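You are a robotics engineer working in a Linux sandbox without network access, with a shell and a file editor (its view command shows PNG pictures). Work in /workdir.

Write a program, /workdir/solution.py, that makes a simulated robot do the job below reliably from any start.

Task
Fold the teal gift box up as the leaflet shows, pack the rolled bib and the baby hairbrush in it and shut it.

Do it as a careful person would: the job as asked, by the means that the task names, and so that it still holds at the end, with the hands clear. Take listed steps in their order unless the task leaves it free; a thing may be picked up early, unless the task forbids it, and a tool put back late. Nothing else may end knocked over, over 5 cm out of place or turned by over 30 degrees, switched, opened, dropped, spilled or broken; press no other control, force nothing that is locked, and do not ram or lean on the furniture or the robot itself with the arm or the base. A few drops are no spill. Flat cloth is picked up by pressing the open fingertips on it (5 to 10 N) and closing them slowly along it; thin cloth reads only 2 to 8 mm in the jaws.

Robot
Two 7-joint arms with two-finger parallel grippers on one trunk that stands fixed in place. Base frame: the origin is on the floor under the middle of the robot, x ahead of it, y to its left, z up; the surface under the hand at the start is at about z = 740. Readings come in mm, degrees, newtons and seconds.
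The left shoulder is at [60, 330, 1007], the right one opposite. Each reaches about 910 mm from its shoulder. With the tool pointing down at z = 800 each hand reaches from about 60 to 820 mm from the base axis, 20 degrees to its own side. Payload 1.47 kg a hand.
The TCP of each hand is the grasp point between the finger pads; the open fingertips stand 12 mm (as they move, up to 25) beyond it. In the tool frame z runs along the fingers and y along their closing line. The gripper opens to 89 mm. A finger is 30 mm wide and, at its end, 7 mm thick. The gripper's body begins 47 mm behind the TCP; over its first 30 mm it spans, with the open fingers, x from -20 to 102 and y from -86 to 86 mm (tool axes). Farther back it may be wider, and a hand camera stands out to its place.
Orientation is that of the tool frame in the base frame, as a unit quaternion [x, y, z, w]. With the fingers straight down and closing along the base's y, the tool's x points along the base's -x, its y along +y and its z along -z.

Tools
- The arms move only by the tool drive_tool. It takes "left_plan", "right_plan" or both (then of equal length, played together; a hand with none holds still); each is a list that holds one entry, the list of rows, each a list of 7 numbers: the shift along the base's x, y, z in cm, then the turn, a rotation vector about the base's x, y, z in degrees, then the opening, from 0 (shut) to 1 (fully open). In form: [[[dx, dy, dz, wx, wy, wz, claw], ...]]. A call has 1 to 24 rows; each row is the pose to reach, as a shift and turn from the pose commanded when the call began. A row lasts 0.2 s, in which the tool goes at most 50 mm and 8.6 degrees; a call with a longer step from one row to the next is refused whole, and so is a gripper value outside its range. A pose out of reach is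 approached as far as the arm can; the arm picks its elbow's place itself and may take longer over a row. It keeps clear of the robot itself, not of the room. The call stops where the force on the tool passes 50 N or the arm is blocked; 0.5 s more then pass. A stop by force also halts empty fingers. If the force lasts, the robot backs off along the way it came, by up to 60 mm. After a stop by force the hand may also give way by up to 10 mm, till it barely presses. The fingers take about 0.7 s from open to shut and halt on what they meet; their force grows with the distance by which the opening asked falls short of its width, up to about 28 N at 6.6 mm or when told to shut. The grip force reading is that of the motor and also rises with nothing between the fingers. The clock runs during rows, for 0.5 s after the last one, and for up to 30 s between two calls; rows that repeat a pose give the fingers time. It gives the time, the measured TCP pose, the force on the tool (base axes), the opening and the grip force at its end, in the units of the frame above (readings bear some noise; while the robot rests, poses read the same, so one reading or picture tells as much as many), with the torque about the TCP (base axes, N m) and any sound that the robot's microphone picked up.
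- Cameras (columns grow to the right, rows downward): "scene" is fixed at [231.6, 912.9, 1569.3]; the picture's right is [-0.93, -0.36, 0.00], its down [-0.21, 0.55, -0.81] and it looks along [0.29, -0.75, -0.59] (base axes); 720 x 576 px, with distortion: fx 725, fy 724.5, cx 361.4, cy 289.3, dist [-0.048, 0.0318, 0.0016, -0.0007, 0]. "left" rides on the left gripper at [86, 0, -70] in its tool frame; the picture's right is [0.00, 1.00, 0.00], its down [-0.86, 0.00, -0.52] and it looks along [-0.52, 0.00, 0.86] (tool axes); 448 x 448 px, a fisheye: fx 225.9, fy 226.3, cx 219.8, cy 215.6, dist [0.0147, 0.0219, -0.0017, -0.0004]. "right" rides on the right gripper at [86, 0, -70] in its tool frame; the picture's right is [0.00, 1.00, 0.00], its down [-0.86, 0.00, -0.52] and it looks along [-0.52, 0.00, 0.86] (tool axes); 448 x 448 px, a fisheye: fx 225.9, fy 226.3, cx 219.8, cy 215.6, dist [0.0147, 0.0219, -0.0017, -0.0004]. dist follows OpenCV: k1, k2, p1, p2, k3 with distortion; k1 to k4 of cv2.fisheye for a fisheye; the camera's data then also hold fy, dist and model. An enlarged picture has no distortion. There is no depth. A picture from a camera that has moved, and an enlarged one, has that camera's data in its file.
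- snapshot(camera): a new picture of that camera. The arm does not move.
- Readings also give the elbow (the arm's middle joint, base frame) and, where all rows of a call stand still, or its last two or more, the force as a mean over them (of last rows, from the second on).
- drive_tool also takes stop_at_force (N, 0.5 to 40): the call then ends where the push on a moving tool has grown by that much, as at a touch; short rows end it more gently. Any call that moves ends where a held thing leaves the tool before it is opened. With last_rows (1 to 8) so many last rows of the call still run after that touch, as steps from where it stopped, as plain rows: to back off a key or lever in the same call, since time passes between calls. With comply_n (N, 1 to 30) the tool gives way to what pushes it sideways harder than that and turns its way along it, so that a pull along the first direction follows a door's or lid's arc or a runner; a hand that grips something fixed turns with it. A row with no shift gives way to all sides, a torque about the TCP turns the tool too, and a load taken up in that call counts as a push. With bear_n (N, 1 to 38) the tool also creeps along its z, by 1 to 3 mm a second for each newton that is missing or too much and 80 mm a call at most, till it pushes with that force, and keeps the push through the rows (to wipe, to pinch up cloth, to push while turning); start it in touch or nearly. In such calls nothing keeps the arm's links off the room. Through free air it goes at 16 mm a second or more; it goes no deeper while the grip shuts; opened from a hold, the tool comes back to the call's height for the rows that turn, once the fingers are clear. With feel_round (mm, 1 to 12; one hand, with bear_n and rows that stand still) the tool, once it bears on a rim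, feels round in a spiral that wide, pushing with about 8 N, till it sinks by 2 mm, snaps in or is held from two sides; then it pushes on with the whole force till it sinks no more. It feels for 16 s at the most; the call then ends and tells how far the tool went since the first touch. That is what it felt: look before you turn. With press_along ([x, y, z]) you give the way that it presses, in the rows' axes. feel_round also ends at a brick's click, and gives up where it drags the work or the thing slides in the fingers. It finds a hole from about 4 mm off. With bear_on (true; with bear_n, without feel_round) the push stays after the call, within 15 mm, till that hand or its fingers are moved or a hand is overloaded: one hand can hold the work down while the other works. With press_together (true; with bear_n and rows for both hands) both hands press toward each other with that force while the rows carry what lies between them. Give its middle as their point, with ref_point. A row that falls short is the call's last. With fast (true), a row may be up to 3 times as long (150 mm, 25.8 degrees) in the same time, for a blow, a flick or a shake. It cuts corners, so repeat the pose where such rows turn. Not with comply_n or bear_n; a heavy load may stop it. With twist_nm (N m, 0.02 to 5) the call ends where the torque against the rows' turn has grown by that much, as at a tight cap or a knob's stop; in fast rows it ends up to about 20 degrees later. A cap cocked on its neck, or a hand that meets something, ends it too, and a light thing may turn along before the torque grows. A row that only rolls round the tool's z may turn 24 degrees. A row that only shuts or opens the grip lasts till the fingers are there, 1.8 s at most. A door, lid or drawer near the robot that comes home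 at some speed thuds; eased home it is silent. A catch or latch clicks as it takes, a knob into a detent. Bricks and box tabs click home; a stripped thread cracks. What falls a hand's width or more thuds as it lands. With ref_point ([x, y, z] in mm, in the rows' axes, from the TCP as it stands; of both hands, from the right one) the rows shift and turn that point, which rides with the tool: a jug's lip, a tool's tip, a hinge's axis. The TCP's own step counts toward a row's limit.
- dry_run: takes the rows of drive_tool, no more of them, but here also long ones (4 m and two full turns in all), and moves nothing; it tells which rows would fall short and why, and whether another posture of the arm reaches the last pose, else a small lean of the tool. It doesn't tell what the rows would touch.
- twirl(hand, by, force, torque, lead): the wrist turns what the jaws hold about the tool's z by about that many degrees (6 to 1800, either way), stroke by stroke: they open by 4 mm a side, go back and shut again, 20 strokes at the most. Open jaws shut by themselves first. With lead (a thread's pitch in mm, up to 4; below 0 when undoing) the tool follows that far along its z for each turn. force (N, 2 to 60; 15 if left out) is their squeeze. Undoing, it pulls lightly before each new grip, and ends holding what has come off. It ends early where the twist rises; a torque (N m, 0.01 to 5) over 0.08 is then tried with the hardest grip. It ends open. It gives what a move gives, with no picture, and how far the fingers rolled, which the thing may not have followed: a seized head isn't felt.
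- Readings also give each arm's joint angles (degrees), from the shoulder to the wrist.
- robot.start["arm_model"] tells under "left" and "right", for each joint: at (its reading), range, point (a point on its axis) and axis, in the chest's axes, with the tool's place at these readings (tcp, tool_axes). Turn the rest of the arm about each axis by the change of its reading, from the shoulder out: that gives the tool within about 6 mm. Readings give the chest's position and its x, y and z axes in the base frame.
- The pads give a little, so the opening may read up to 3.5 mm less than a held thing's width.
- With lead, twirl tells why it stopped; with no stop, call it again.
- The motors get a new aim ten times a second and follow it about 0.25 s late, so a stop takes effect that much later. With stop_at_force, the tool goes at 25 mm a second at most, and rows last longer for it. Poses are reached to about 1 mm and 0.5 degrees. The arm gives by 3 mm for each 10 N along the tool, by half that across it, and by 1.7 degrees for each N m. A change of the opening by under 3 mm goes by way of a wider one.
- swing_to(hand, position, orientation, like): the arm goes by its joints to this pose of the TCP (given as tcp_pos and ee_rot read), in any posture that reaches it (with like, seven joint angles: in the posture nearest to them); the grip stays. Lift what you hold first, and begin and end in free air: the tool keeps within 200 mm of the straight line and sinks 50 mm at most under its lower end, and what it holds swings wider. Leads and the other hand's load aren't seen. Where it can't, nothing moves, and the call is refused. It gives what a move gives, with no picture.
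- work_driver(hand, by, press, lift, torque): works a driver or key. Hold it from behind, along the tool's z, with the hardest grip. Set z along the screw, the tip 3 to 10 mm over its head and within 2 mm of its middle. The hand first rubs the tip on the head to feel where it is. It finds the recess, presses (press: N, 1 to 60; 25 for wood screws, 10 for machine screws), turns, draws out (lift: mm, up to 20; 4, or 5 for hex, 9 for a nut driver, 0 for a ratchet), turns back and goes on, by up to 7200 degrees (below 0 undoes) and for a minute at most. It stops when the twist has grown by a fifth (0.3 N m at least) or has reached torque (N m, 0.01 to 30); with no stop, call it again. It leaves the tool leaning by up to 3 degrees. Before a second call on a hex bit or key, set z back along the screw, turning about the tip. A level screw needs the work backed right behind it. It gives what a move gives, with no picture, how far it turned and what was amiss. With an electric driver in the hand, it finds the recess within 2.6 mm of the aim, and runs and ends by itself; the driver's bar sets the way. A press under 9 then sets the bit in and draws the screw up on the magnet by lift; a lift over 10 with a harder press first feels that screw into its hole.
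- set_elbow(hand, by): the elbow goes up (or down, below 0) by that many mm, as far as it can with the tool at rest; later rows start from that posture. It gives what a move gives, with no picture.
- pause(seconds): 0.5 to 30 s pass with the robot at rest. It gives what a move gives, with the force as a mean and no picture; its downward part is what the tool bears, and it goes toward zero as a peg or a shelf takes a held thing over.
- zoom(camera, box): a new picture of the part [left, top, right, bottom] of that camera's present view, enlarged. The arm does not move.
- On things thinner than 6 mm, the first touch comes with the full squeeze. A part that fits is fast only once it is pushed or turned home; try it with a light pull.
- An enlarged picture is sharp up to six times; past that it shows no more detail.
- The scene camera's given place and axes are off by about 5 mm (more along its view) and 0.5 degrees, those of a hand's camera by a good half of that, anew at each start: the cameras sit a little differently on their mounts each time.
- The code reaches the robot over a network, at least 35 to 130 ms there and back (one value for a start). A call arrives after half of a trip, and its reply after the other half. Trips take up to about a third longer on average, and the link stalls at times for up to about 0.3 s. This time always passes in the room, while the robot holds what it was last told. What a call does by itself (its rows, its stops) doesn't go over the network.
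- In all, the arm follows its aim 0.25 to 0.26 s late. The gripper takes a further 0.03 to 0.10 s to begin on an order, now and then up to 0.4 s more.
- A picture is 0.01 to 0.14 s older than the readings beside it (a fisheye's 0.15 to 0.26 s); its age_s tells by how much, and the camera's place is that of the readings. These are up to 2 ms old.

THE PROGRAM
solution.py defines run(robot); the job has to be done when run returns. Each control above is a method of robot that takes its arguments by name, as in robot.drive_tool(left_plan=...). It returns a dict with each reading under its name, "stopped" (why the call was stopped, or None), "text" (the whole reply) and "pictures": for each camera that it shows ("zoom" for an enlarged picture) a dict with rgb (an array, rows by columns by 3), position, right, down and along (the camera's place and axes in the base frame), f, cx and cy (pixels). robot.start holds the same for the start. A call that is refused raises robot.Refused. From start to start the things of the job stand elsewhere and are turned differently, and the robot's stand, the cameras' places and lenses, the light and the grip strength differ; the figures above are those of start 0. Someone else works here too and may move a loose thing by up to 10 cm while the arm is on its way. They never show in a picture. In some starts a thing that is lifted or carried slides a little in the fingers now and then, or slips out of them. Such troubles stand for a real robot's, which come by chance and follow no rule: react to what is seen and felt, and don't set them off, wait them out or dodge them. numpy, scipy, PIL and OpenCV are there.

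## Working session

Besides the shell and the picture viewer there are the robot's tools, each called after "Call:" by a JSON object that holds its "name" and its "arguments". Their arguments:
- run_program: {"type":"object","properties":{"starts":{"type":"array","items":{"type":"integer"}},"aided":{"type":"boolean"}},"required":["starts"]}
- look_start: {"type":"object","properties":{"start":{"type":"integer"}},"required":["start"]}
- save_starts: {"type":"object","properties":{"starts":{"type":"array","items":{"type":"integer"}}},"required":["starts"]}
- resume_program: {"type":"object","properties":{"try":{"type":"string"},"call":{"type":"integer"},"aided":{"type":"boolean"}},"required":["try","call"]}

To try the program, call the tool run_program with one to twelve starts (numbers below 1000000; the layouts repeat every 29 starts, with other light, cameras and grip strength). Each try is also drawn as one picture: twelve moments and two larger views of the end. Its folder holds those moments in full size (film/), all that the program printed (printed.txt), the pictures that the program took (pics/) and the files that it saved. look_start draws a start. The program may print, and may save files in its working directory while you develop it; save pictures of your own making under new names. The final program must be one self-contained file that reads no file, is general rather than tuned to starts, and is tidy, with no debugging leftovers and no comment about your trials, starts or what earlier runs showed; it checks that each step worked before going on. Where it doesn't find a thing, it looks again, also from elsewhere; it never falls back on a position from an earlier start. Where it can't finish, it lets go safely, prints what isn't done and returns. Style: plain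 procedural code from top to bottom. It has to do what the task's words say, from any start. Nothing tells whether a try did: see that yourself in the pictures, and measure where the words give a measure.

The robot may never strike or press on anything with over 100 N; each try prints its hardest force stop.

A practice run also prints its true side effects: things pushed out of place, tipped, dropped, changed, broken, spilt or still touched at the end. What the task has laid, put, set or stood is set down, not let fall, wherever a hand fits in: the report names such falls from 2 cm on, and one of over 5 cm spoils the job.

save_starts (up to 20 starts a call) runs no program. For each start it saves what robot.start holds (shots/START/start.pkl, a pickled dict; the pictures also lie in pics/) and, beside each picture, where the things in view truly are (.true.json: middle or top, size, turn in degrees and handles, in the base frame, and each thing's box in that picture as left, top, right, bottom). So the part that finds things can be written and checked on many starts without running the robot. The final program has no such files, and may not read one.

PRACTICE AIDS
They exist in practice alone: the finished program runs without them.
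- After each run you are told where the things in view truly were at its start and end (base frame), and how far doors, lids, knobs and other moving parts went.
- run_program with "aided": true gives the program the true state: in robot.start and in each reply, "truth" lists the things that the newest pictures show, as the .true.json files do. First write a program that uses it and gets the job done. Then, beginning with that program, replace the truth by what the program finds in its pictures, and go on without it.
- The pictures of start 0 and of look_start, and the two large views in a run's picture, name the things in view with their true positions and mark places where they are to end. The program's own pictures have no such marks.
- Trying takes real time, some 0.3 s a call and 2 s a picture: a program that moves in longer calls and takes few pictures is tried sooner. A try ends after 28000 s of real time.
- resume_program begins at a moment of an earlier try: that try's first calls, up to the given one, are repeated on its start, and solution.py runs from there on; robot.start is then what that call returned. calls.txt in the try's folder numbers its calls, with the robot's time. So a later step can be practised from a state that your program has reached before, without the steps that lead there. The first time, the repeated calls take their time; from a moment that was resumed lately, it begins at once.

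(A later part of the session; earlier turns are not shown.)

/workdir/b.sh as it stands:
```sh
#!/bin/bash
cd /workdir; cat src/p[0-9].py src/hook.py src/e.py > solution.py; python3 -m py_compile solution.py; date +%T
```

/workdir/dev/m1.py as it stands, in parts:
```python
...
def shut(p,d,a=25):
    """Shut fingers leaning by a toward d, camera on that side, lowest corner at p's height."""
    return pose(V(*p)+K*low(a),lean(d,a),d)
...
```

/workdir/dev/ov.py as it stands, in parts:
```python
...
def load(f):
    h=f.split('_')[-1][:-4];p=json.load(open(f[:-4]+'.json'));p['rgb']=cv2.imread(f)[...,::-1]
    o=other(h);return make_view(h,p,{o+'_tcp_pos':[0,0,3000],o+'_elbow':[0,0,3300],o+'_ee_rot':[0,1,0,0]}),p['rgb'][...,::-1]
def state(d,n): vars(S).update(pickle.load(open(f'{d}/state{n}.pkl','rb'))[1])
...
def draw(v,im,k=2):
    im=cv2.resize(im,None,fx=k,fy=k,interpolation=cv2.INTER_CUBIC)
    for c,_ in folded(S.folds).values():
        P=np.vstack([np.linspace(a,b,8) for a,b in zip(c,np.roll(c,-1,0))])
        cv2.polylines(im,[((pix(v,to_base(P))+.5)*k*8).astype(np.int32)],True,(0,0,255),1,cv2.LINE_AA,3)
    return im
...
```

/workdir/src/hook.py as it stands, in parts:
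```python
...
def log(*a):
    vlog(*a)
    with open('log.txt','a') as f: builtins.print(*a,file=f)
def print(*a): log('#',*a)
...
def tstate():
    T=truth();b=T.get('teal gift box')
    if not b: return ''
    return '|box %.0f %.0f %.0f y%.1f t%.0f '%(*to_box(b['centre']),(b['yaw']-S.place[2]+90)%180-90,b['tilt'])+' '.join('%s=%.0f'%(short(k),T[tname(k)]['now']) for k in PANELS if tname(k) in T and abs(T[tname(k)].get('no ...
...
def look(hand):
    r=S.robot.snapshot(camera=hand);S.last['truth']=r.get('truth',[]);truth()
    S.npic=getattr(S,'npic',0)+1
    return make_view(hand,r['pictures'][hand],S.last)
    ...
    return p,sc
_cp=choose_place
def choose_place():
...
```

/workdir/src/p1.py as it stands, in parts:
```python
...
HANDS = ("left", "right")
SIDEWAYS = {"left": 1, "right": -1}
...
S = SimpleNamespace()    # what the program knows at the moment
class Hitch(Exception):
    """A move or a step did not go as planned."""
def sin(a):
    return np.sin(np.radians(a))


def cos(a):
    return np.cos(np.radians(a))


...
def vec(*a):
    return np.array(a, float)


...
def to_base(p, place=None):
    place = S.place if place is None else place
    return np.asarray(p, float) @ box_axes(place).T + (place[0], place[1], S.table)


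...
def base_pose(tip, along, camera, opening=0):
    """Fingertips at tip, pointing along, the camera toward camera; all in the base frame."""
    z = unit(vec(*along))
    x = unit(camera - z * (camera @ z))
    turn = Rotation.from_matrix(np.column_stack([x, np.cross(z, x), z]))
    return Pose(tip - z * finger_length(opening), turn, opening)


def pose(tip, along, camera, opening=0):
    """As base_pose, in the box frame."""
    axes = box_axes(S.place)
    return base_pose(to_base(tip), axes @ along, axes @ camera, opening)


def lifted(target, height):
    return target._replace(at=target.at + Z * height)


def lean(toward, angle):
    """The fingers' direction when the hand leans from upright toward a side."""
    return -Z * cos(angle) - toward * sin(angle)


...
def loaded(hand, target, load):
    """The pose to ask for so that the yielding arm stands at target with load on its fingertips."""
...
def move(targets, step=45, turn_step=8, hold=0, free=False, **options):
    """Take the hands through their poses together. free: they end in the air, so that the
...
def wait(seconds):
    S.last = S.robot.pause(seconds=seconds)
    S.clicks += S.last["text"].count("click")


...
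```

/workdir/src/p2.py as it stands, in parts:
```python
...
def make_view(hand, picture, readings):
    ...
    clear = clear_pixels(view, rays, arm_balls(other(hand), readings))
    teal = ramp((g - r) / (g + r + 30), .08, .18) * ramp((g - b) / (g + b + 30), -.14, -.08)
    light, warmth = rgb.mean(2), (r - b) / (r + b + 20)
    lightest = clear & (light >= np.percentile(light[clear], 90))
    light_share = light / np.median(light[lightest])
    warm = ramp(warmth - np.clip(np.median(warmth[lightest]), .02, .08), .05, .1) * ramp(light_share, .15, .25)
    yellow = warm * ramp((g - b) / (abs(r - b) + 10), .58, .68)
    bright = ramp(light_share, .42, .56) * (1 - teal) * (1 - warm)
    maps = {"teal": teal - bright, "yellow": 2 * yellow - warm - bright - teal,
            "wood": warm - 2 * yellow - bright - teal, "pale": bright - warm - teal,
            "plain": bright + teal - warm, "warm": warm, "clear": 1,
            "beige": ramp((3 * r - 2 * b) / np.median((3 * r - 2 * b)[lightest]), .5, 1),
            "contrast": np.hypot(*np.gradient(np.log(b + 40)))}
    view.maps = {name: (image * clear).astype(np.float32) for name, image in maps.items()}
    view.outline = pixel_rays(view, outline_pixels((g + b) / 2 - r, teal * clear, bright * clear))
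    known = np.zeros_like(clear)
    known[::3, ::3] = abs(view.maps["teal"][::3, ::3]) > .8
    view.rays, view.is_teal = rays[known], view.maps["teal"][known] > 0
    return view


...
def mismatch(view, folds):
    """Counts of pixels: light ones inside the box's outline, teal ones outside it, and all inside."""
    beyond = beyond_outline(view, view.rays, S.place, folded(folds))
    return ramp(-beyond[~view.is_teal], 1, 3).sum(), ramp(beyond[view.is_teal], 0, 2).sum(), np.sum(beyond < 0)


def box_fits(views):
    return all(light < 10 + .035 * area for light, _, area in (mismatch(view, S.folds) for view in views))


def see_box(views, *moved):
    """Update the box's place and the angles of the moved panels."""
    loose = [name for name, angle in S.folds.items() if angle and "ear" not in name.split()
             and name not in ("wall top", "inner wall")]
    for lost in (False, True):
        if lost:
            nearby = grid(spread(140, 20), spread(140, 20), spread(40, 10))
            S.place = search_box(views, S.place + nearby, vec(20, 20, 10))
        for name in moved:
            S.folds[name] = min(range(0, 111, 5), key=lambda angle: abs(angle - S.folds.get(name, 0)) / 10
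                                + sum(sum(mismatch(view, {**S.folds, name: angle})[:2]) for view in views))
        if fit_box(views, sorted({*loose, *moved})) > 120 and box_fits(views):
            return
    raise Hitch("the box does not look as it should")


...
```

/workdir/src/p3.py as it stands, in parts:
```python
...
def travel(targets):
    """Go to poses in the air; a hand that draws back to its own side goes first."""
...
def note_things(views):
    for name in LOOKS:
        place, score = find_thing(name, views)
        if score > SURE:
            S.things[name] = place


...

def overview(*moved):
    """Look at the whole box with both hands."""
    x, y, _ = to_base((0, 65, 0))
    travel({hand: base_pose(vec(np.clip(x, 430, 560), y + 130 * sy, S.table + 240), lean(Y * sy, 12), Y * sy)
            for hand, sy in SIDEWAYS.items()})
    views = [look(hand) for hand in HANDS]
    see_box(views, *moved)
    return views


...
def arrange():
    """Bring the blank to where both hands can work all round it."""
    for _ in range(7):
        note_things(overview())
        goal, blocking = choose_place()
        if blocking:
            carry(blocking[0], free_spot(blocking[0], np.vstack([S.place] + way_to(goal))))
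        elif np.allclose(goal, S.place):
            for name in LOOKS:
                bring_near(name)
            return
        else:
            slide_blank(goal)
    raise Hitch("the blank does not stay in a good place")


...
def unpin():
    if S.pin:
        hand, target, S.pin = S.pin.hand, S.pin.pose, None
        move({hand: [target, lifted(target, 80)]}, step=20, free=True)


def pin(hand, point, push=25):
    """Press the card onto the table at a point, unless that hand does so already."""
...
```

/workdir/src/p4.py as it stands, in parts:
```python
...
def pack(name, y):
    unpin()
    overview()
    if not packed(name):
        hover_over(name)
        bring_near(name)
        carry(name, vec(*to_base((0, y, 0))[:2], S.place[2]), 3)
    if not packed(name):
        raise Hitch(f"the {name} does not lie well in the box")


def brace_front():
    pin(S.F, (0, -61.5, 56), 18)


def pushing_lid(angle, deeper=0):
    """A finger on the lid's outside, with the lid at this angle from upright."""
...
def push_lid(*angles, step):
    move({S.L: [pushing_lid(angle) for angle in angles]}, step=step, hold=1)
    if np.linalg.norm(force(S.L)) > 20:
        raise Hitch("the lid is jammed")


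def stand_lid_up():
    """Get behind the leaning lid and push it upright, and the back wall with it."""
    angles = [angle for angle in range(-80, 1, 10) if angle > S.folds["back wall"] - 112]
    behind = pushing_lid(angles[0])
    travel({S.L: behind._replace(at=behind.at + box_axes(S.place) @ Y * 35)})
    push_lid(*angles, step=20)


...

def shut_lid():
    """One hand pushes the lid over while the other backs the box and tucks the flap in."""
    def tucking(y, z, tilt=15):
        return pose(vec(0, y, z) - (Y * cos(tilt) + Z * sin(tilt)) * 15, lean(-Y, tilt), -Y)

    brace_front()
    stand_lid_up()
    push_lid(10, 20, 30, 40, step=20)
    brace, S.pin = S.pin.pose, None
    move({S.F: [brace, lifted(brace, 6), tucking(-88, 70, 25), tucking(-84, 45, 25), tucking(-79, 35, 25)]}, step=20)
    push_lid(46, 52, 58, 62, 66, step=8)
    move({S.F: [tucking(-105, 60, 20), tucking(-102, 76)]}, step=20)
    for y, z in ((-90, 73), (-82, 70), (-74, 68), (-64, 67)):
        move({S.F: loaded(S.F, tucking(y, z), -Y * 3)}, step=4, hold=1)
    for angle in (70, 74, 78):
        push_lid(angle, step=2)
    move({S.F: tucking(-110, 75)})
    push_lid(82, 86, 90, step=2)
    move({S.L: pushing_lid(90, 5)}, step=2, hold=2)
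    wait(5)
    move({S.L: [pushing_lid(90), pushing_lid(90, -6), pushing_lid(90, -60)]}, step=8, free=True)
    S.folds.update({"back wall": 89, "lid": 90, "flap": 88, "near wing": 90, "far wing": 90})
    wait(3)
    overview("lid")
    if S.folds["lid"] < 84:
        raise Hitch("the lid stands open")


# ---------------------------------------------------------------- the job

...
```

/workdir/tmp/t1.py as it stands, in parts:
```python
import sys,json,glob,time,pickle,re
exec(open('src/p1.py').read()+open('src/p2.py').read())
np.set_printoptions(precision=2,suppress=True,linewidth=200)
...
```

View /workdir/runs/053_start0/film.png

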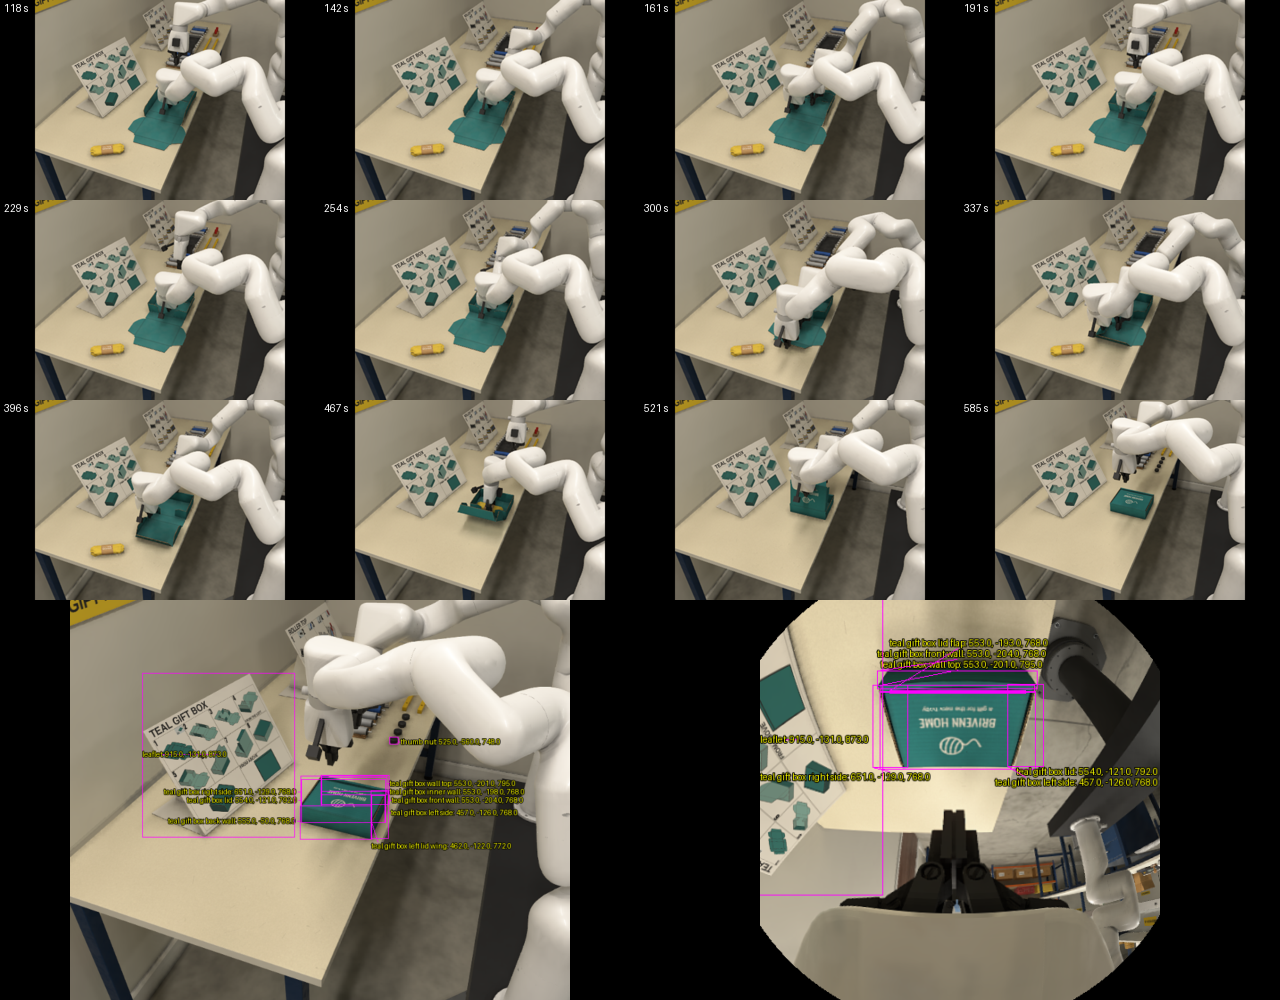

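```bash
cd /workdir && python3 - <<'E'
def sub(f,a,b):
    s=open(f).read(); assert s.count(a)==1,(f,a,s.count(a)); open(f,'w').write(s.replace(a,b))
sub('src/p2.py','''    maps = {"teal": teal - bright, ''','''    _, patches, sizes, _ = cv2.connectedComponentsWithStats((bright > .05).astype(np.uint8))
    ground = bright * (sizes[patches, cv2.CC_STAT_AREA] > 1500)   # without the print on the lid
    maps = {"teal": teal - ground, ''')
sub('src/p2.py','teal * clear, bright * clear))','teal * clear, ground * clear))')
sub('src/p4.py','''    push_lid(82, 86, 90, step=2)
    move({S.L: pushing_lid(90, 5)}, step=2, hold=2)
    wait(5)
''','''    push_lid(82, 86, 90, step=2)
    wait(5)
''')
sub('src/p4.py','''    overview("lid")
    if S.folds["lid"] < 84:
''','''    overview("lid", "flap")
    if S.folds["back wall"] + S.folds["lid"] < 173 or S.folds["flap"] < 60:
''')
E
cat dev/ov.py; ls runs/053*/pics | tail -24 | grep png
```

```text
# overlay: ov.py run state pic folds-dict
import sys,os,json,glob,pickle
exec(''.join(open(f'/workdir/src/p{i}.py').read() for i in (1,2,3,4)))
def load(f):
    h=f.split('_')[-1][:-4];p=json.load(open(f[:-4]+'.json'));p['rgb']=cv2.imread(f)[...,::-1]
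    o=other(h);return make_view(h,p,{o+'_tcp_pos':[0,0,3000],o+'_elbow':[0,0,3300],o+'_ee_rot':[0,1,0,0]}),p['rgb'][...,::-1]
def state(d,n): vars(S).update(pickle.load(open(f'{d}/state{n}.pkl','rb'))[1])
def pix(v,P):
    e,A=camera(v);p=(P-e)@A.T;r=np.hypot(p[:,0],p[:,1]);return p[:,:2]*(bent(np.arctan2(r,p[:,2]),v.dist)/r)[:,None]*v.focal+v.centre
def draw(v,im,k=2):
    im=cv2.resize(im,None,fx=k,fy=k,interpolation=cv2.INTER_CUBIC)
    for c,_ in folded(S.folds).values():
        P=np.vstack([np.linspace(a,b,8) for a,b in zip(c,np.roll(c,-1,0))])
        cv2.polylines(im,[((pix(v,to_base(P))+.5)*k*8).astype(np.int32)],True,(0,0,255),1,cv2.LINE_AA,3)
    return im
if __name__=='__main__':
    d=glob.glob('/workdir/runs/%s*'%sys.argv[1])[0];state(d,sys.argv[2]);out=[]
    if len(sys.argv)>4: S.folds.update(eval(sys.argv[4]))
    for n in sys.argv[3].split(','):
        v,im=load(glob.glob(f'{d}/pics/{n}_*.png')[0]);out.append(draw(v,im)[:700])
    cv2.imwrite('/workdir/tmp/a.png',np.hstack(out))
309_right.png
311_right.png
314_right.png
316_right.png
326_right.png
330_left.png
334_left.png
358_left.png
359_right.png
365_left.png
370_left.png
376_left.png
```

```bash
cd /workdir && cat > tmp/t7.py <<'E'
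import sys; sys.argv=['x']
exec(open('/workdir/dev/ov.py').read().split("if __name__")[0])
d='/workdir/runs/053_start0';state(d,16)
for n in ('330','334'):
    v,im=load(glob.glob(f'{d}/pics/{n}_*.png')[0]);print(mismatch(v,S.folds))
S.folds.update({"back wall": 89, "lid": 90, "flap": 88, "near wing": 90, "far wing": 90})
vs=[load(glob.glob(f'{d}/pics/{n}_*.png')[0]) for n in ('358','359')]
V=[v for v,_ in vs]
see_box(V,'lid','flap');print(S.place,{k:round(v) for k,v in S.folds.items()},[mismatch(v,S.folds) for v in V])
for lid in (70,75,80,85,90): print(lid,[np.round(mismatch(v,{**S.folds,'lid':lid,'flap':90+90-lid})) for v in V])
cv2.imwrite('/workdir/tmp/a.png',np.hstack([draw(v,im)[:700] for v,im in vs]))
E
python3 tmp/t7.py
```

```text
(np.float64(0.018556491082692084), np.float64(357.09295758983257), np.int64(3210))
(np.float64(0.09484756329813937), np.float64(344.8558371912804), np.int64(3133))
[ 554.12659985 -127.24171066   -0.89759012] {'far side': 91, 'near side': 88, 'far front ear': 89, 'near front ear': 89, 'far back ear': 95, 'near back ear': 95, 'inner wall': 95, 'wall top': 85, 'front wall': 88, 'flap': 55, 'far wing': 90, 'near wing': 90, 'back wall': 89, 'lid': 110} [(np.float64(0.0), np.float64(248.0), np.int64(843)), (np.float64(0.135166045541245), np.float64(343.1546027880899), np.int64(1425))]
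70 [array([ 87., 248., 946.]), array([  53.,  343., 1520.])]
75 [array([ 63., 248., 916.]), array([  29.,  343., 1493.])]
80 [array([ 35., 248., 887.]), array([   9.,  343., 1464.])]
85 [array([ 14., 248., 852.]), array([   0.,  343., 1439.])]
90 [array([  0., 248., 843.]), array([   0.,  343., 1432.])]
```

View /workdir/tmp/a.png

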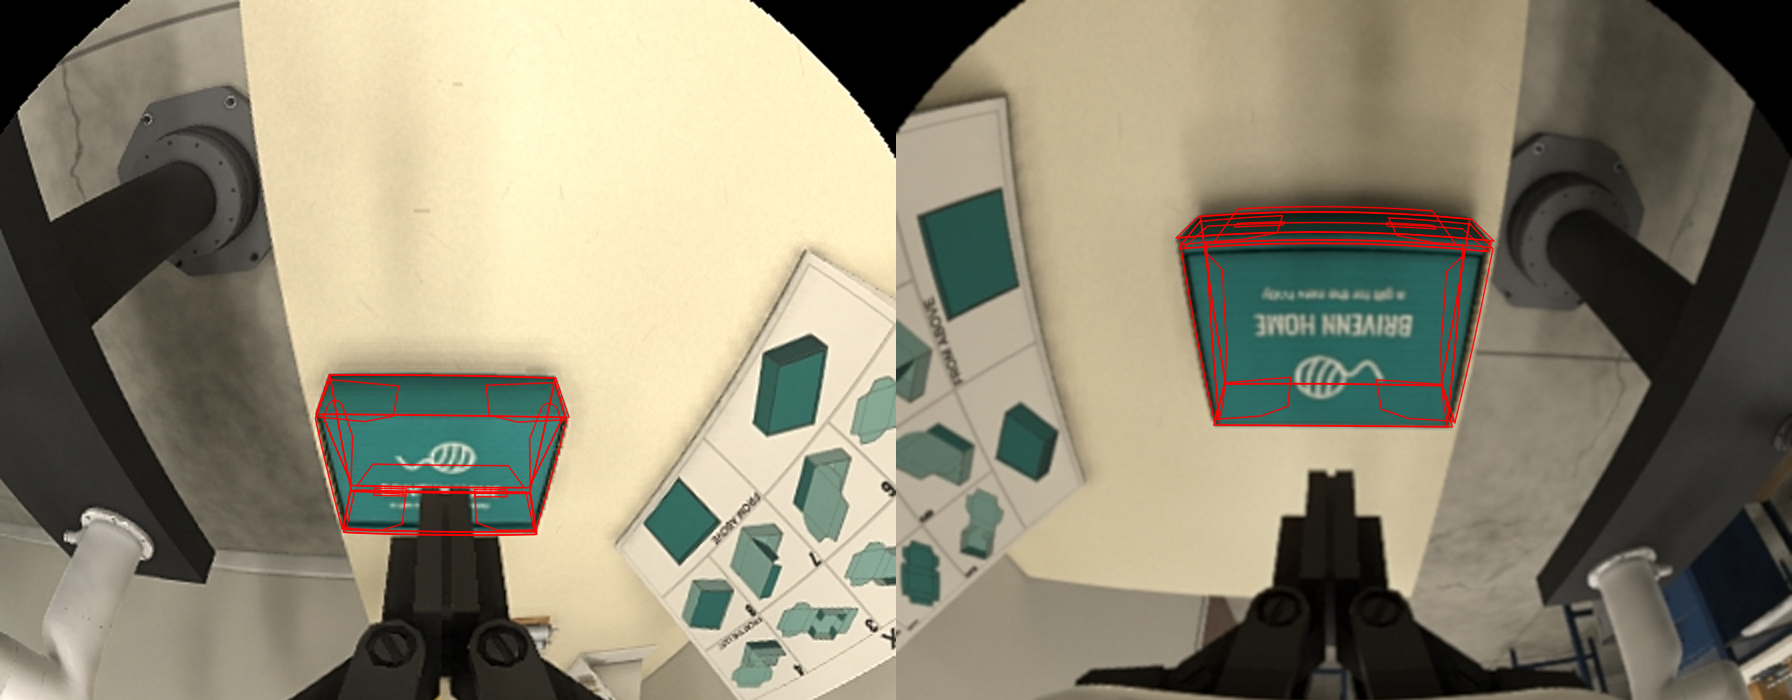

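```bash
cd /workdir && python3 - <<'E'
def sub(f,a,b):
    s=open(f).read(); assert s.count(a)==1,(f,a,s.count(a)); open(f,'w').write(s.replace(a,b))
sub('src/p2.py','''def box_fits(views):''','''def misfit(views, changes):
    return sum(sum(mismatch(view, {**S.folds, **changes})[:2]) for view in views)


def box_fits(views):''')
sub('src/p2.py','''            S.folds[name] = min(range(0, 111, 5), key=lambda angle: abs(angle - S.folds.get(name, 0)) / 10
                                + sum(sum(mismatch(view, {**S.folds, name: angle})[:2]) for view in views))
''','''            S.folds[name] = min(range(0, 111, 5), key=lambda angle: misfit(views, {name: angle})
                                + abs(angle - S.folds.get(name, 0)) / 10)
''')
sub('src/p3.py','''def overview(*moved):
    """Look at the whole box with both hands."""
    x, y, _ = to_base((0, 65, 0))
    travel({hand: base_pose(vec(np.clip(x, 430, 560), y + 130 * sy, S.table + 240), lean(Y * sy, 12), Y * sy)
            for hand, sy in SIDEWAYS.items()})
    views = [look(hand) for hand in HANDS]
    see_box(views, *moved)
    return views
''','''def overview():
    """Pictures of the whole box from both hands."""
    x, y, _ = to_base((0, 65, 0))
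    travel({hand: base_pose(vec(np.clip(x, 430, 560), y + 130 * sy, S.table + 250), lean(Y * sy, 12), Y * sy)
            for hand, sy in SIDEWAYS.items()})
    return [look(hand) for hand in HANDS]
''')
sub('src/p3.py','''        note_things(overview())
''','''        views = overview()
        see_box(views)
        note_things(views)
''')
sub('src/p4.py','''    unpin()
    overview()
''','''    unpin()
    see_box(overview())
''')
s=open('src/p4.py').read()
a=s.index('def shut_lid():'); b=s.index('# ---------------------------------------------------------------- the job')
s=s[:a]+'''def lid_gap():
    """Look by how many degrees the lid falls short of being shut."""
    unpin()
    views = overview()
    states = [{"back wall": wall, "lid": lid, "flap": np.interp(wall + lid, [145, 155, 180], [60, 112, 88])}
              for wall in (*range(30, 81, 10), 89) for lid in (*range(0, 81, 10), 85, 91)]
    S.folds.update(min(states, key=lambda state: misfit(views, state) - (state["back wall"] + state["lid"]) / 4))
    return 180 - S.folds["back wall"] - S.folds["lid"]


def tuck_lid():
    """One hand pushes the lid over while the other backs the box and tucks the flap in."""
    def tucking(y, z, tilt=15):
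        return pose(vec(0, y, z) - (Y * cos(tilt) + Z * sin(tilt)) * 15, lean(-Y, tilt), -Y)

    brace_front()
    stand_lid_up()
    push_lid(10, 20, 30, 40, step=20)
    brace, S.pin = S.pin.pose, None
    move({S.F: [brace, lifted(brace, 6), tucking(-88, 70, 25), tucking(-84, 45, 25), tucking(-79, 35, 25)]},
         step=20)
    push_lid(46, 52, 58, 62, 66, step=8)
    move({S.F: [tucking(-105, 60, 20), tucking(-102, 76)]}, step=20)
    for y, z in ((-90, 73), (-82, 70), (-74, 68), (-64, 67)):
        move({S.F: loaded(S.F, tucking(y, z), -Y * 3)}, step=4, hold=1)
    for angle in (70, 74, 78):
        push_lid(angle, step=2)
    move({S.F: tucking(-110, 75)})


def shut_lid():
    if lid_gap() > 25:
        tuck_lid()
    else:
        see_box([look(hand) for hand in HANDS])
        travel({S.L: lifted(pushing_lid(66), 25)})
    push_lid(82, 86, 90, step=2)
    wait(5)
    move({S.L: [pushing_lid(90, -6), pushing_lid(90, -60)]}, step=8, free=True)
    wait(3)
    if lid_gap() > 7:
        raise Hitch("the lid stands open")


'''+s[b:]
open('src/p4.py','w').write(s)
sub('src/hook.py','''_cp=choose_place''','''_lg=lid_gap
def lid_gap():
    g=_lg();log('  lid gap',g,S.folds['back wall'],S.folds['lid'],tstate());return g
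_cp=choose_place''')
E
echo > src/e.py; ./b.sh; python3 dev/mock.py; tail -5 tmp/mock/log.txt | cut -c1-200
cat > tmp/t7.py <<'E'
import sys,time; sys.argv=['x']
exec(open('/workdir/dev/ov.py').read().split("if __name__")[0])
d='/workdir/runs/053_start0';state(d,16);S.pin=None
print(sorted(os.listdir(d+'/pics'))[::2])
for pics in (('358','359'),):
    V=[load(glob.glob(f'{d}/pics/{n}_*.png')[0])[0] for n in pics]
    overview=lambda:V
    t=time.time();print(lid_gap(),S.folds,time.time()-t)
E
python3 tmp/t7.py
```

```text
00:26:41
  lid gap 150 30 0 
# Could not shut the lid: the lid stands open
# Not done: shut the lid
== end t359 
# 69 359.0
['250_left.json', '256_left.json', '260_left.json', '277_left.json', '283_left.json', '288_left.json', '289_right.json', '291_left.json', '293_left.json', '295_left.json', '305_left.json', '308_left.json', '309_right.json', '311_right.json', '314_right.json', '316_right.json', '326_right.json', '330_left.json', '334_left.json', '358_left.json', '359_right.json', '365_left.json', '370_left.json', '376_left.json']
0 {'far side': np.float64(89.05997948672291), 'near side': np.float64(89.60668175518538), 'far front ear': 89, 'near front ear': 89, 'far back ear': 95, 'near back ear': 95, 'inner wall': 95, 'wall top': 85, 'front wall': np.float64(87.83746132875322), 'flap': np.float64(88.0), 'far wing': np.float64(93.73239383434729), 'near wing': np.float64(91.95786342232655), 'back wall': 89, 'lid': 91} 0.4357914924621582
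```

Call:
{"name": "run_program", "arguments": {"starts": [3,4,5,8], "aided": true}}

```text
start 3: the program ran to its end; ended at 547 s after 297 calls; force stops 0; side effects: none; picture: runs/054_start3/film.png
truly, at the start (base frame, mm): teal gift box middle [564.0, 55.0, 741.0], turned 178.0 degrees; rolled bib middle [492.0, 309.0, 753.0], turned 27.0 degrees; teal gift box inside top [564.0, 54.0, 743.0], turned 178.0 degrees; baby hairbrush middle [577.0, -348.0, 752.0], turned 0.0 degrees; teal gift box right lid wing middle [445.0, -145.0, 741.0], turned to 0.0 degrees (shut 90.0, open 0.0); teal gift box right back ear middle [438.0, -43.0, 741.0], turned to 0.0 degrees (shut 90.0, open 0.0); teal gift box lid middle [557.0, -146.0, 741.0], turned to 0.0 degrees (shut 90.0, open 0.0); teal gift box back wall middle [561.0, -48.0, 741.0], turned to -0.0 degrees (shut 90.0, open 0.0); teal gift box lid flap middle [553.0, -239.0, 741.0], turned to 0.0 degrees (shut 90.0, open 0.0); teal gift box right front ear middle [445.0, 162.0, 741.0], turned to -0.0 degrees (shut 90.0, open 0.0); teal gift box right side middle [441.0, 60.0, 741.0], turned to 0.0 degrees (shut 90.0, open 0.0); teal gift box front wall middle [568.0, 159.0, 741.0], turned to -0.0 degrees (shut 90.0, open 0.0); teal gift box wall top middle [569.0, 188.0, 741.0], turned to -0.0 degrees (shut 90.0, open 0.0); teal gift box left lid wing middle [669.0, -153.0, 741.0], turned to 0.0 degrees (shut 90.0, open 0.0); teal gift box inner wall middle [571.0, 218.0, 741.0], turned to -0.0 degrees (shut 90.0, open 0.0); teal gift box left back ear middle [684.0, -52.0, 741.0], turned to 0.0 degrees (shut 90.0, open 0.0)
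truly, at the end (base frame, mm): teal gift box wall top middle [557.0, 137.0, 794.0], turned to 94.9 degrees (shut 90.0, open 0.0); teal gift box lid middle [555.0, 57.0, 792.0], turned to 94.0 degrees (shut 90.0, open 0.0); teal gift box front wall middle [557.0, 140.0, 768.0], turned to 89.5 degrees (shut 90.0, open 0.0); teal gift box inner wall middle [557.0, 133.0, 768.0], turned to 84.3 degrees (shut 90.0, open 0.0); teal gift box lid flap middle [557.0, 129.0, 767.0], turned to 85.9 degrees (shut 90.0, open 0.0); teal gift box right lid wing middle [464.0, 61.0, 771.0], turned to 90.9 degrees (shut 90.0, open 0.0); teal gift box right side middle [459.0, 65.0, 768.0], turned to 89.8 degrees (shut 90.0, open 0.0); teal gift box left side middle [652.0, 62.0, 768.0], turned to 89.8 degrees (shut 90.0, open 0.0); teal gift box back wall middle [554.0, -14.0, 768.0], turned to 88.3 degrees (shut 90.0, open 0.0); leaflet middle [875.0, 50.0, 873.0], turned -94.0 degrees
truly, parts that move: teal gift box right lid wing turns from 90 (shut) to 0 (open) degrees: 0 at the start, 0 to 160 on the way, 90.9 at the end; teal gift box right back ear turns from 90 (shut) to 0 (open) degrees: 0 at the start, -20.9 to 164.8 on the way, 94.4 at the end; teal gift box lid turns from 90 (shut) to 0 (open) degrees: 0 at the start, -8.1 to 94 on the way, 94 at the end; teal gift box back wall turns from 90 (shut) to 0 (open) degrees: -0 at the start, -0.4 to 90.6 on the way, 88.3 at the end; teal gift box lid flap turns from 90 (shut) to 0 (open) degrees: 0 at the start, 0 to 108.9 on the way, 85.9 at the end; teal gift box right front ear turns from 90 (shut) to 0 (open) degrees: -0 at the start, -20.9 to 143.1 on the way, 89.6 at the end; teal gift box right side turns from 90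 (shut) to 0 (open) degrees: 0 at the start, 0 to 143.8 on the way, 89.8 at the end; teal gift box front wall turns from 90 (shut) to 0 (open) degrees: -0 at the start, -0.1 to 90.2 on the way, 89.5 at the end

start 4: the program ran to its end; ended at 519 s after 294 calls; force stops 1, the hardest at 51 N; side effects: none; picture: runs/054_start4/film.png
truly, at the start (base frame, mm): teal gift box middle [600.0, -15.0, 741.0], turned -15.0 degrees; rolled bib middle [565.0, 309.0, 753.0], turned -150.0 degrees; teal gift box inside top [600.0, -14.0, 743.0], turned -15.0 degrees; baby hairbrush middle [537.0, -326.0, 752.0], turned 98.0 degrees; teal gift box inner wall middle [557.0, -172.0, 741.0], turned to -0.0 degrees (shut 90.0, open 0.0); teal gift box wall top middle [564.0, -144.0, 741.0], turned to -0.0 degrees (shut 90.0, open 0.0); teal gift box left front ear middle [454.0, -81.0, 741.0], turned to -0.0 degrees (shut 90.0, open 0.0); teal gift box front wall middle [572.0, -115.0, 741.0], turned to -0.0 degrees (shut 90.0, open 0.0); teal gift box left back ear middle [509.0, 116.0, 741.0], turned to 0.0 degrees (shut 90.0, open 0.0); thumb nut middle [525.0, -460.0, 748.0], turned 90.0 degrees; teal gift box left side middle [481.0, 18.0, 741.0], turned to 0.0 degrees (shut 90.0, open 0.0); teal gift box left lid wing middle [546.0, 212.0, 741.0], turned to 0.0 degrees (shut 90.0, open 0.0); thumb nut middle [525.0, -522.0, 748.0], turned 90.0 degrees; teal gift box right front ear middle [691.0, -147.0, 741.0], turned to -0.0 degrees (shut 90.0, open 0.0); teal gift box back wall middle [627.0, 84.0, 741.0], turned to -0.0 degrees (shut 90.0, open 0.0); teal gift box lid middle [654.0, 179.0, 741.0], turned to 0.0 degrees (shut 90.0, open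 0.0)
truly, at the end (base frame, mm): teal gift box middle [559.0, -19.0, 742.0], turned -2.0 degrees; rolled bib middle [566.0, 403.0, 753.0], turned -180.0 degrees; teal gift box inside top [559.0, -17.0, 743.0], turned -2.0 degrees; baby hairbrush middle [537.0, -326.0, 752.0], turned 98.0 degrees; teal gift box inner wall middle [556.0, -98.0, 795.0], turned to 38.4 degrees (shut 90.0, open 0.0); teal gift box wall top middle [555.0, -125.0, 786.0], turned to 74.7 degrees (shut 90.0, open 0.0); teal gift box front wall middle [556.0, -111.0, 763.0], turned to 52.4 degrees (shut 90.0, open 0.0); teal gift box right back ear middle [631.0, 56.0, 769.0], turned to 81.5 degrees (shut 90.0, open 0.0); teal gift box left back ear middle [493.0, 62.0, 769.0], turned to 80.6 degrees (shut 90.0, open 0.0); teal gift box right front ear middle [625.0, -97.0, 769.0], turned to 85.3 degrees (shut 90.0, open 0.0); teal gift box left front ear middle [488.0, -92.0, 769.0], turned to 85.3 degrees (shut 90.0, open 0.0); teal gift box back wall middle [563.0, 85.0, 742.0], turned to -0.0 degrees (shut 90.0, open 0.0); teal gift box lid middle [566.0, 183.0, 741.0], turned to 0.0 degrees (shut 90.0, open 0.0); teal gift box right side middle [657.0, -22.0, 768.0], turned to 87.3 degrees (shut 90.0, open 0.0); teal gift box left side middle [461.0, -15.0, 768.0], turned to 87.3 degrees (shut 90.0, open 0.0); teal gift box right lid wing middle [679.0, 182.0, 742.0], turned to 0.0 degrees (shut 90.0, open 0.0)
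truly, parts that move: teal gift box inner wall turns from 90 (shut) to 0 (open) degrees: -0 at the start, -0 to 77.7 on the way, 38.4 at the end; teal gift box wall top turns from 90 (shut) to 0 (open) degrees: -0 at the start, -0.1 to 154.5 on the way, 74.7 at the end; teal gift box left front ear turns from 90 (shut) to 0 (open) degrees: -0 at the start, -20.8 to 143.8 on the way, 85.3 at the end; teal gift box front wall turns from 90 (shut) to 0 (open) degrees: -0 at the start, -0.1 to 89.3 on the way, 52.4 at the end; teal gift box left back ear turns from 90 (shut) to 0 (open) degrees: 0 at the start, -20.8 to 142.6 on the way, 80.6 at the end; teal gift box left side turns from 90 (shut) to 0 (open) degrees: 0 at the start, 0 to 143.7 on the way, 87.3 at the end; teal gift box left lid wing turns from 90 (shut) to 0 (open) degrees: 0 at the start, 0 to 0.1 on the way, 0 at the end; teal gift box right front ear turns from 90 (shut) to 0 (open) degrees: -0 at the start, -11.9 to 144.8 on the way, 85.3 at the end

start 5: the program ran to its end; ended at 434 s after 249 calls; force stops 0; side effects: none; picture: runs/054_start5/film.png
truly, at the start (base frame, mm): teal gift box middle [625.0, -52.0, 741.0], turned 22.0 degrees; rolled bib middle [850.0, 233.0, 753.0], turned 38.0 degrees; teal gift box inside top [624.0, -51.0, 743.0], turned 22.0 degrees; baby hairbrush middle [832.0, -454.0, 752.0], turned -1.0 degrees; thumb nut middle [575.0, -634.0, 748.0], turned 90.0 degrees; thumb nut middle [575.0, -572.0, 748.0], turned 90.0 degrees; thumb nut middle [575.0, -696.0, 748.0], turned 90.0 degrees; thumb nut middle [575.0, -510.0, 748.0], turned 90.0 degrees; guide rail middle [538.0, -930.0, 748.0], turned -90.0 degrees
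truly, at the end (base frame, mm): teal gift box middle [568.0, -63.0, 741.0], turned 1.0 degrees; rolled bib middle [725.0, 324.0, 753.0], turned 0.0 degrees; teal gift box inside top [568.0, -61.0, 743.0], turned 1.0 degrees; baby hairbrush middle [832.0, -454.0, 752.0], turned -1.0 degrees; teal gift box wall top middle [569.0, -136.0, 795.0], turned to 84.0 degrees (shut 90.0, open 0.0); teal gift box front wall middle [569.0, -140.0, 768.0], turned to 89.5 degrees (shut 90.0, open 0.0); teal gift box inner wall middle [569.0, -132.0, 769.0], turned to 95.2 degrees (shut 90.0, open 0.0); teal gift box right back ear middle [634.0, 16.0, 769.0], turned to 81.2 degrees (shut 90.0, open 0.0); teal gift box right front ear middle [637.0, -135.0, 769.0], turned to 89.6 degrees (shut 90.0, open 0.0); teal gift box left front ear middle [502.0, -137.0, 769.0], turned to 89.6 degrees (shut 90.0, open 0.0); teal gift box left back ear middle [498.0, 14.0, 769.0], turned to 80.5 degrees (shut 90.0, open 0.0); teal gift box back wall middle [566.0, 41.0, 742.0], turned to 0.0 degrees (shut 90.0, open 0.0); teal gift box lid middle [564.0, 139.0, 742.0], turned to -0.0 degrees (shut 90.0, open 0.0); teal gift box right side middle [665.0, -61.0, 768.0], turned to 88.9 degrees (shut 90.0, open 0.0); teal gift box left side middle [471.0, -65.0, 768.0], turned to 88.9 degrees (shut 90.0, open 0.0); teal gift box right lid wing middle [676.0, 144.0, 742.0], turned to 0.1 degrees (shut 90.0, open 0.0)
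truly, parts that move: teal gift box lid flap turns from 90 (shut) to 0 (open) degrees: 0 at the start, -0.1 to 0 on the way, -0 at the end; teal gift box left front ear turns from 90 (shut) to 0 (open) degrees: -0 at the start, -12.8 to 142.6 on the way, 89.6 at the end; teal gift box lid turns from 90 (shut) to 0 (open) degrees: -0 at the start, -0.2 to -0 on the way, -0 at the end; teal gift box left lid wing turns from 90 (shut) to 0 (open) degrees: 0 at the start, 0 to 0 on the way, -0 at the end; teal gift box left side turns from 90 (shut) to 0 (open) degrees: 0 at the start, -0.9 to 140.8 on the way, 88.9 at the end; teal gift box right lid wing turns from 90 (shut) to 0 (open) degrees: 0 at the start, 0 to 0.2 on the way, 0.1 at the end; teal gift box wall top turns from 90 (shut) to 0 (open) degrees: -0 at the start, -0.1 to 147.3 on the way, 84 at the end; teal gift box front wall turns from 90 (shut) to 0 (open) degrees: -0 at the start, -0.1 to 90.1 on the way, 89.5 at the end

start 8: the program ran to its end; ended at 354 s after 199 calls; force stops 4, the hardest at 68 N; side effects: none; picture: runs/054_start8/film.png
truly, at the start (base frame, mm): teal gift box middle [615.0, 3.0, 741.0], turned 30.0 degrees; rolled bib middle [571.0, 394.0, 753.0], turned -66.0 degrees; teal gift box inside top [614.0, 4.0, 743.0], turned 30.0 degrees; baby hairbrush middle [564.0, -323.0, 752.0], turned 150.0 degrees; teal gift box left lid wing middle [415.0, 123.0, 741.0], turned to 0.0 degrees (shut 90.0, open 0.0); teal gift box lid flap middle [467.0, 258.0, 741.0], turned to 0.0 degrees (shut 90.0, open 0.0); teal gift box lid middle [514.0, 177.0, 741.0], turned to -0.0 degrees (shut 90.0, open 0.0); teal gift box left back ear middle [457.0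, 30.0, 741.0], turned to 0.0 degrees (shut 90.0, open 0.0); teal gift box back wall middle [563.0, 92.0, 741.0], turned to -0.0 degrees (shut 90.0, open 0.0); teal gift box right lid wing middle [609.0, 236.0, 741.0], turned to 0.0 degrees (shut 90.0, open 0.0); teal gift box left front ear middle [560.0, -148.0, 741.0], turned to -0.0 degrees (shut 90.0, open 0.0); teal gift box left side middle [508.0, -59.0, 741.0], turned to 0.0 degrees (shut 90.0, open 0.0); teal gift box right back ear middle [670.0, 153.0, 741.0], turned to 0.0 degrees (shut 90.0, open 0.0); teal gift box front wall middle [667.0, -86.0, 741.0], turned to -0.0 degrees (shut 90.0, open 0.0); teal gift box wall top middle [682.0, -112.0, 741.0], turned to -0.0 degrees (shut 90.0, open 0.0); teal gift box inner wall middle [696.0, -138.0, 741.0], turned to -0.0 degrees (shut 90.0, open 0.0)
truly, at the end (base frame, mm): teal gift box middle [554.0, -18.0, 741.0], turned 2.0 degrees; rolled bib middle [571.0, 394.0, 753.0], turned -66.0 degrees; teal gift box inside top [554.0, -17.0, 743.0], turned 2.0 degrees; baby hairbrush middle [564.0, -323.0, 752.0], turned 150.0 degrees; teal gift box right back ear middle [625.0, 62.0, 773.0], turned to 80.7 degrees (shut 90.0, open 0.0); teal gift box inner wall middle [560.0, -175.0, 759.0], turned to 31.0 degrees (shut 90.0, open 0.0); teal gift box left back ear middle [480.0, 57.0, 772.0], turned to 79.8 degrees (shut 90.0, open 0.0); teal gift box back wall middle [550.0, 85.0, 742.0], turned to 0.0 degrees (shut 90.0, open 0.0); teal gift box lid middle [547.0, 183.0, 742.0], turned to -0.0 degrees (shut 90.0, open 0.0); teal gift box wall top middle [559.0, -152.0, 742.0], turned to 5.9 degrees (shut 90.0, open 0.0); teal gift box left front ear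 middle [485.0, -99.0, 772.0], turned to 80.2 degrees (shut 90.0, open 0.0); teal gift box right front ear middle [630.0, -94.0, 773.0], turned to 80.1 degrees (shut 90.0, open 0.0); teal gift box front wall middle [558.0, -122.0, 742.0], turned to 0.6 degrees (shut 90.0, open 0.0); teal gift box right side middle [656.0, -15.0, 768.0], turned to 78.8 degrees (shut 90.0, open 0.0); teal gift box right lid wing middle [659.0, 190.0, 742.0], turned to 0.1 degrees (shut 90.0, open 0.0); teal gift box left side middle [454.0, -22.0, 768.0], turned to 81.8 degrees (shut 90.0, open 0.0)
truly, parts that move: teal gift box left lid wing turns from 90 (shut) to 0 (open) degrees: 0 at the start, 0 to 0.4 on the way, 0.3 at the end; teal gift box lid flap turns from 90 (shut) to 0 (open) degrees: 0 at the start, -0.1 to 0 on the way, -0 at the end; teal gift box lid turns from 90 (shut) to 0 (open) degrees: -0 at the start, -0.2 to -0 on the way, -0 at the end; teal gift box left back ear turns from 90 (shut) to 0 (open) degrees: 0 at the start, -16.2 to 142 on the way, 79.8 at the end; teal gift box back wall turns from 90 (shut) to 0 (open) degrees: -0 at the start, -0 to 0.2 on the way, 0 at the end; teal gift box right lid wing turns from 90 (shut) to 0 (open) degrees: 0 at the start, 0 to 0.1 on the way, 0.1 at the end; teal gift box left front ear turns from 90 (shut) to 0 (open) degrees: -0 at the start, -16.2 to 142.7 on the way, 80.2 at the end; teal gift box left side turns from 90 (shut) to 0 (open) degrees: 0 at the start, 0 to 142.1 on the way, 81.8 at the end
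```

```bash
cd /workdir; cat > lg.sh <<'E'
#!/bin/bash
# lg.sh RUNGLOB : problems only
for d in /workdir/runs/$1*; do echo "### $(basename $d)"; awk '/^==/{h=$0; if($2=="end")print; next} /^#|!|choose|Traceback|Error|lid gap/{ if($0~/heard: click, click/)next; if(h!=""){print substr(h,1,50); h=""} print }' $d/log.txt | sed -E 's/; the commanded pose is now the measured one//; s/the commanded pose is now the me.*//' | cut -c1-170; done
E
cat > vb.sh <<'E'
#!/bin/bash
# vb.sh RUN FROM TO : verbose lines between two times
awk -v a=$2 -v b=$3 '{if(match($0,/ t[0-9]+/)){t=substr($0,RSTART+2,RLENGTH-2)+0} if(t>=a&&t<=b&&$0!~/^(left|right|chest|time)/)print}' /workdir/runs/$1*/verbose.txt | sed -E 's/; the commanded pose.*//; s/[nf][fb]e=(7[89]|8[0-2]|89|90) ?//g' | cut -c1-${4:-170}
E
chmod +x lg.sh vb.sh; ./lg.sh 054
```

```text
### 054_start3
== 1 bring the blank and the things within reach t
  choose [564.5  55.2  -2.1] [] edge 382.0 -0.005 1288
== 3 fold the near side up t61.2 |box 0 1 1 y-0.2 
   ! stopped in row 5 (right hand): the arm was blocked
== 8 crease the top of the front wall t159.5 |box 
   ! stopped in row 13 (right hand): the arm was blocked
== 11 fold the lid's far wing t301.2 |box 0 -1 2 y
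   ! stopped in row 5 (left hand): the arm was blocked
== 12 fold the lid's near wing t329.7 |box 0 -1 2 
   ! stopped in row 5 (left hand): the arm was blocked
== 16 shut the lid t488.4 |box 0 -1 2 y-0.2 t0 fw=
  lid gap 140 30 10 |box 0 -1 2 y-0.2 t0 fw=90 wt=95 iw=84 bw=36 f=58 ns=90 nfe=90 nbe=95 nw=91 fs=90 ffe=90 fbe=94 fw=91
  lid gap 0 89 91 |box 0 -2 2 y-0.2 t0 fw=90 wt=95 iw=84 bw=88 lid=94 f=86 ns=90 nfe=90 nbe=94 nw=91 fs=90 ffe=90 fbe=94 fw=91
# The box is folded, packed and shut.
== end t547 |box 0 -2 2 y-0.2 t0 fw=90 wt=95 iw=84 bw=88 lid=94 f=86 ns=90 nfe=90 nbe=94 nw=91 fs=90 ffe=90 fbe=94 fw=91
### 054_start4
== 1 bring the blank and the things within reach t
  choose [550. -10.   0.] ['bib'] edge 432.0 0.0 993
  choose [550. -10.   0.] [] edge 432.0 0.0 993
  choose [550. -10.   0.] [] edge 432.0 0.0 993
  choose [555.8  -9.5  -2. ] [] edge 432.0 0.0 993
== 3 fold the near side up t116.5 |box -0 -1 1 y0.
   ! stopped in row 3 (left hand): the force on the tool passed its limit at 51 N (the readings are from after the stop); the commanded
# Could not fold the near side up: a hand was stopped in row 3 (left hand): the force on the tool passed its limit at 51 N (the readings are from after the stop)
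== 9 fold the front wall up and lock it t287.3 |bo
# Could not fold the front wall up and lock it: the tabs did not click into their slots
# Could not fold the front wall up and lock it: the tabs did not click into their slots
# Could not fold the front wall up and lock it: the tabs did not click into their slots
# Could not fold the front wall up and lock it: the tabs did not click into their slots
# Not done: fold the front wall up and lock it; fold the lid's flap; fold the lid's far wing; fold the lid's near wing; fold the back wall up; pack the bib; pack the hair
== end t519 |box 2 -2 2 y0.3 t0 fw=52 wt=75 iw=38 ns=87 nfe=85 nbe=81 fs=87 ffe=85 fbe=82
### 054_start5
== 1 bring the blank and the things within reach t
  choose [568. -60.   0.] [] edge 479.0 0.0 707
  choose [568. -60.   0.] [] edge 479.0 0.0 707
  choose [568. -60.   0.] [] edge 479.0 0.0 707
  choose [568. -60.   0.] [] edge 479.0 0.0 707
  choose [570.6 -60.6   1. ] [] edge 479.0 0.0 707
== 3 fold the near side up t145.1 |box -0 1 1 y0.3
   ! stopped in row 5 (left hand): the arm was blocked
== 9 fold the front wall up and lock it t286.7 |bo
# Could not fold the front wall up and lock it: the tabs did not click into their slots
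# Could not fold the front wall up and lock it: the tabs did not click into their slots
# Could not fold the front wall up and lock it: the rows must be a list of 1 to 24 entries
# Could not fold the front wall up and lock it: the rows must be a list of 1 to 24 entries
# Not done: fold the front wall up and lock it; fold the lid's flap; fold the lid's far wing; fold the lid's near wing; fold the back wall up; pack the bib; pack the hair
== end t434 |box -1 -0 1 y-0.1 t0 fw=90 wt=84 iw=95 ns=89 nfe=90 nbe=80 fs=89 ffe=90 fbe=81
### 054_start8
== 1 bring the blank and the things within reach t
  choose [550. -40.   0.] [] edge 430.0 0.005 650
  choose [550. -40.   0.] [] edge 430.0 0.005 650
  choose [550. -40.   0.] [] edge 430.0 0.005 650
  choose [560.  -40.3   1.9] [] edge 430.0 0.005 650
== 3 fold the near side up t103.8 |box -0 0 1 y0.3
   ! stopped in row 5 (left hand): the arm was blocked
== 8 crease the top of the front wall t201.9 |box 
   ! stopped in row 2 (left hand): the force on the tool passed its limit at 52 N (the readings are from after the stop); the commanded
# Could not crease the top of the front wall: a hand was stopped in row 2 (left hand): the force on the tool passed its limit at 52 N (the readings are from after the sto
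   ! stopped in row 5 (left hand): the arm was blocked
   ! stopped in row 5 (left hand): the arm was blocked
   ! stopped in row 6 (left hand): the force on the tool passed its limit at 50 N (the readings are from after the stop); the commanded
# Could not crease the top of the front wall: a hand was stopped in row 6 (left hand): the force on the tool passed its limit at 50 N (the readings are from after the sto
   ! stopped in row 2 (left hand): the force on the tool passed its limit at 68 N (the readings are from after the stop); the commanded
# Could not crease the top of the front wall: a hand was stopped in row 2 (left hand): the force on the tool passed its limit at 68 N (the readings are from after the sto
   ! stopped in row 4 (left hand): the force on the tool passed its limit at 51 N (the readings are from after the stop); the commanded
# Could not crease the top of the front wall: a hand was stopped in row 4 (left hand): the force on the tool passed its limit at 51 N (the readings are from after the sto
# Not done: crease the top of the front wall; fold the front wall up and lock it; fold the lid's flap; fold the lid's far wing; fold the lid's near wing; fold the back wa
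== end t354 |box -0 -1 1 y0.1 t0 wt=6 iw=31 ns=82 nfe=80 nbe=80 fs=79 ffe=80 fbe=81
```

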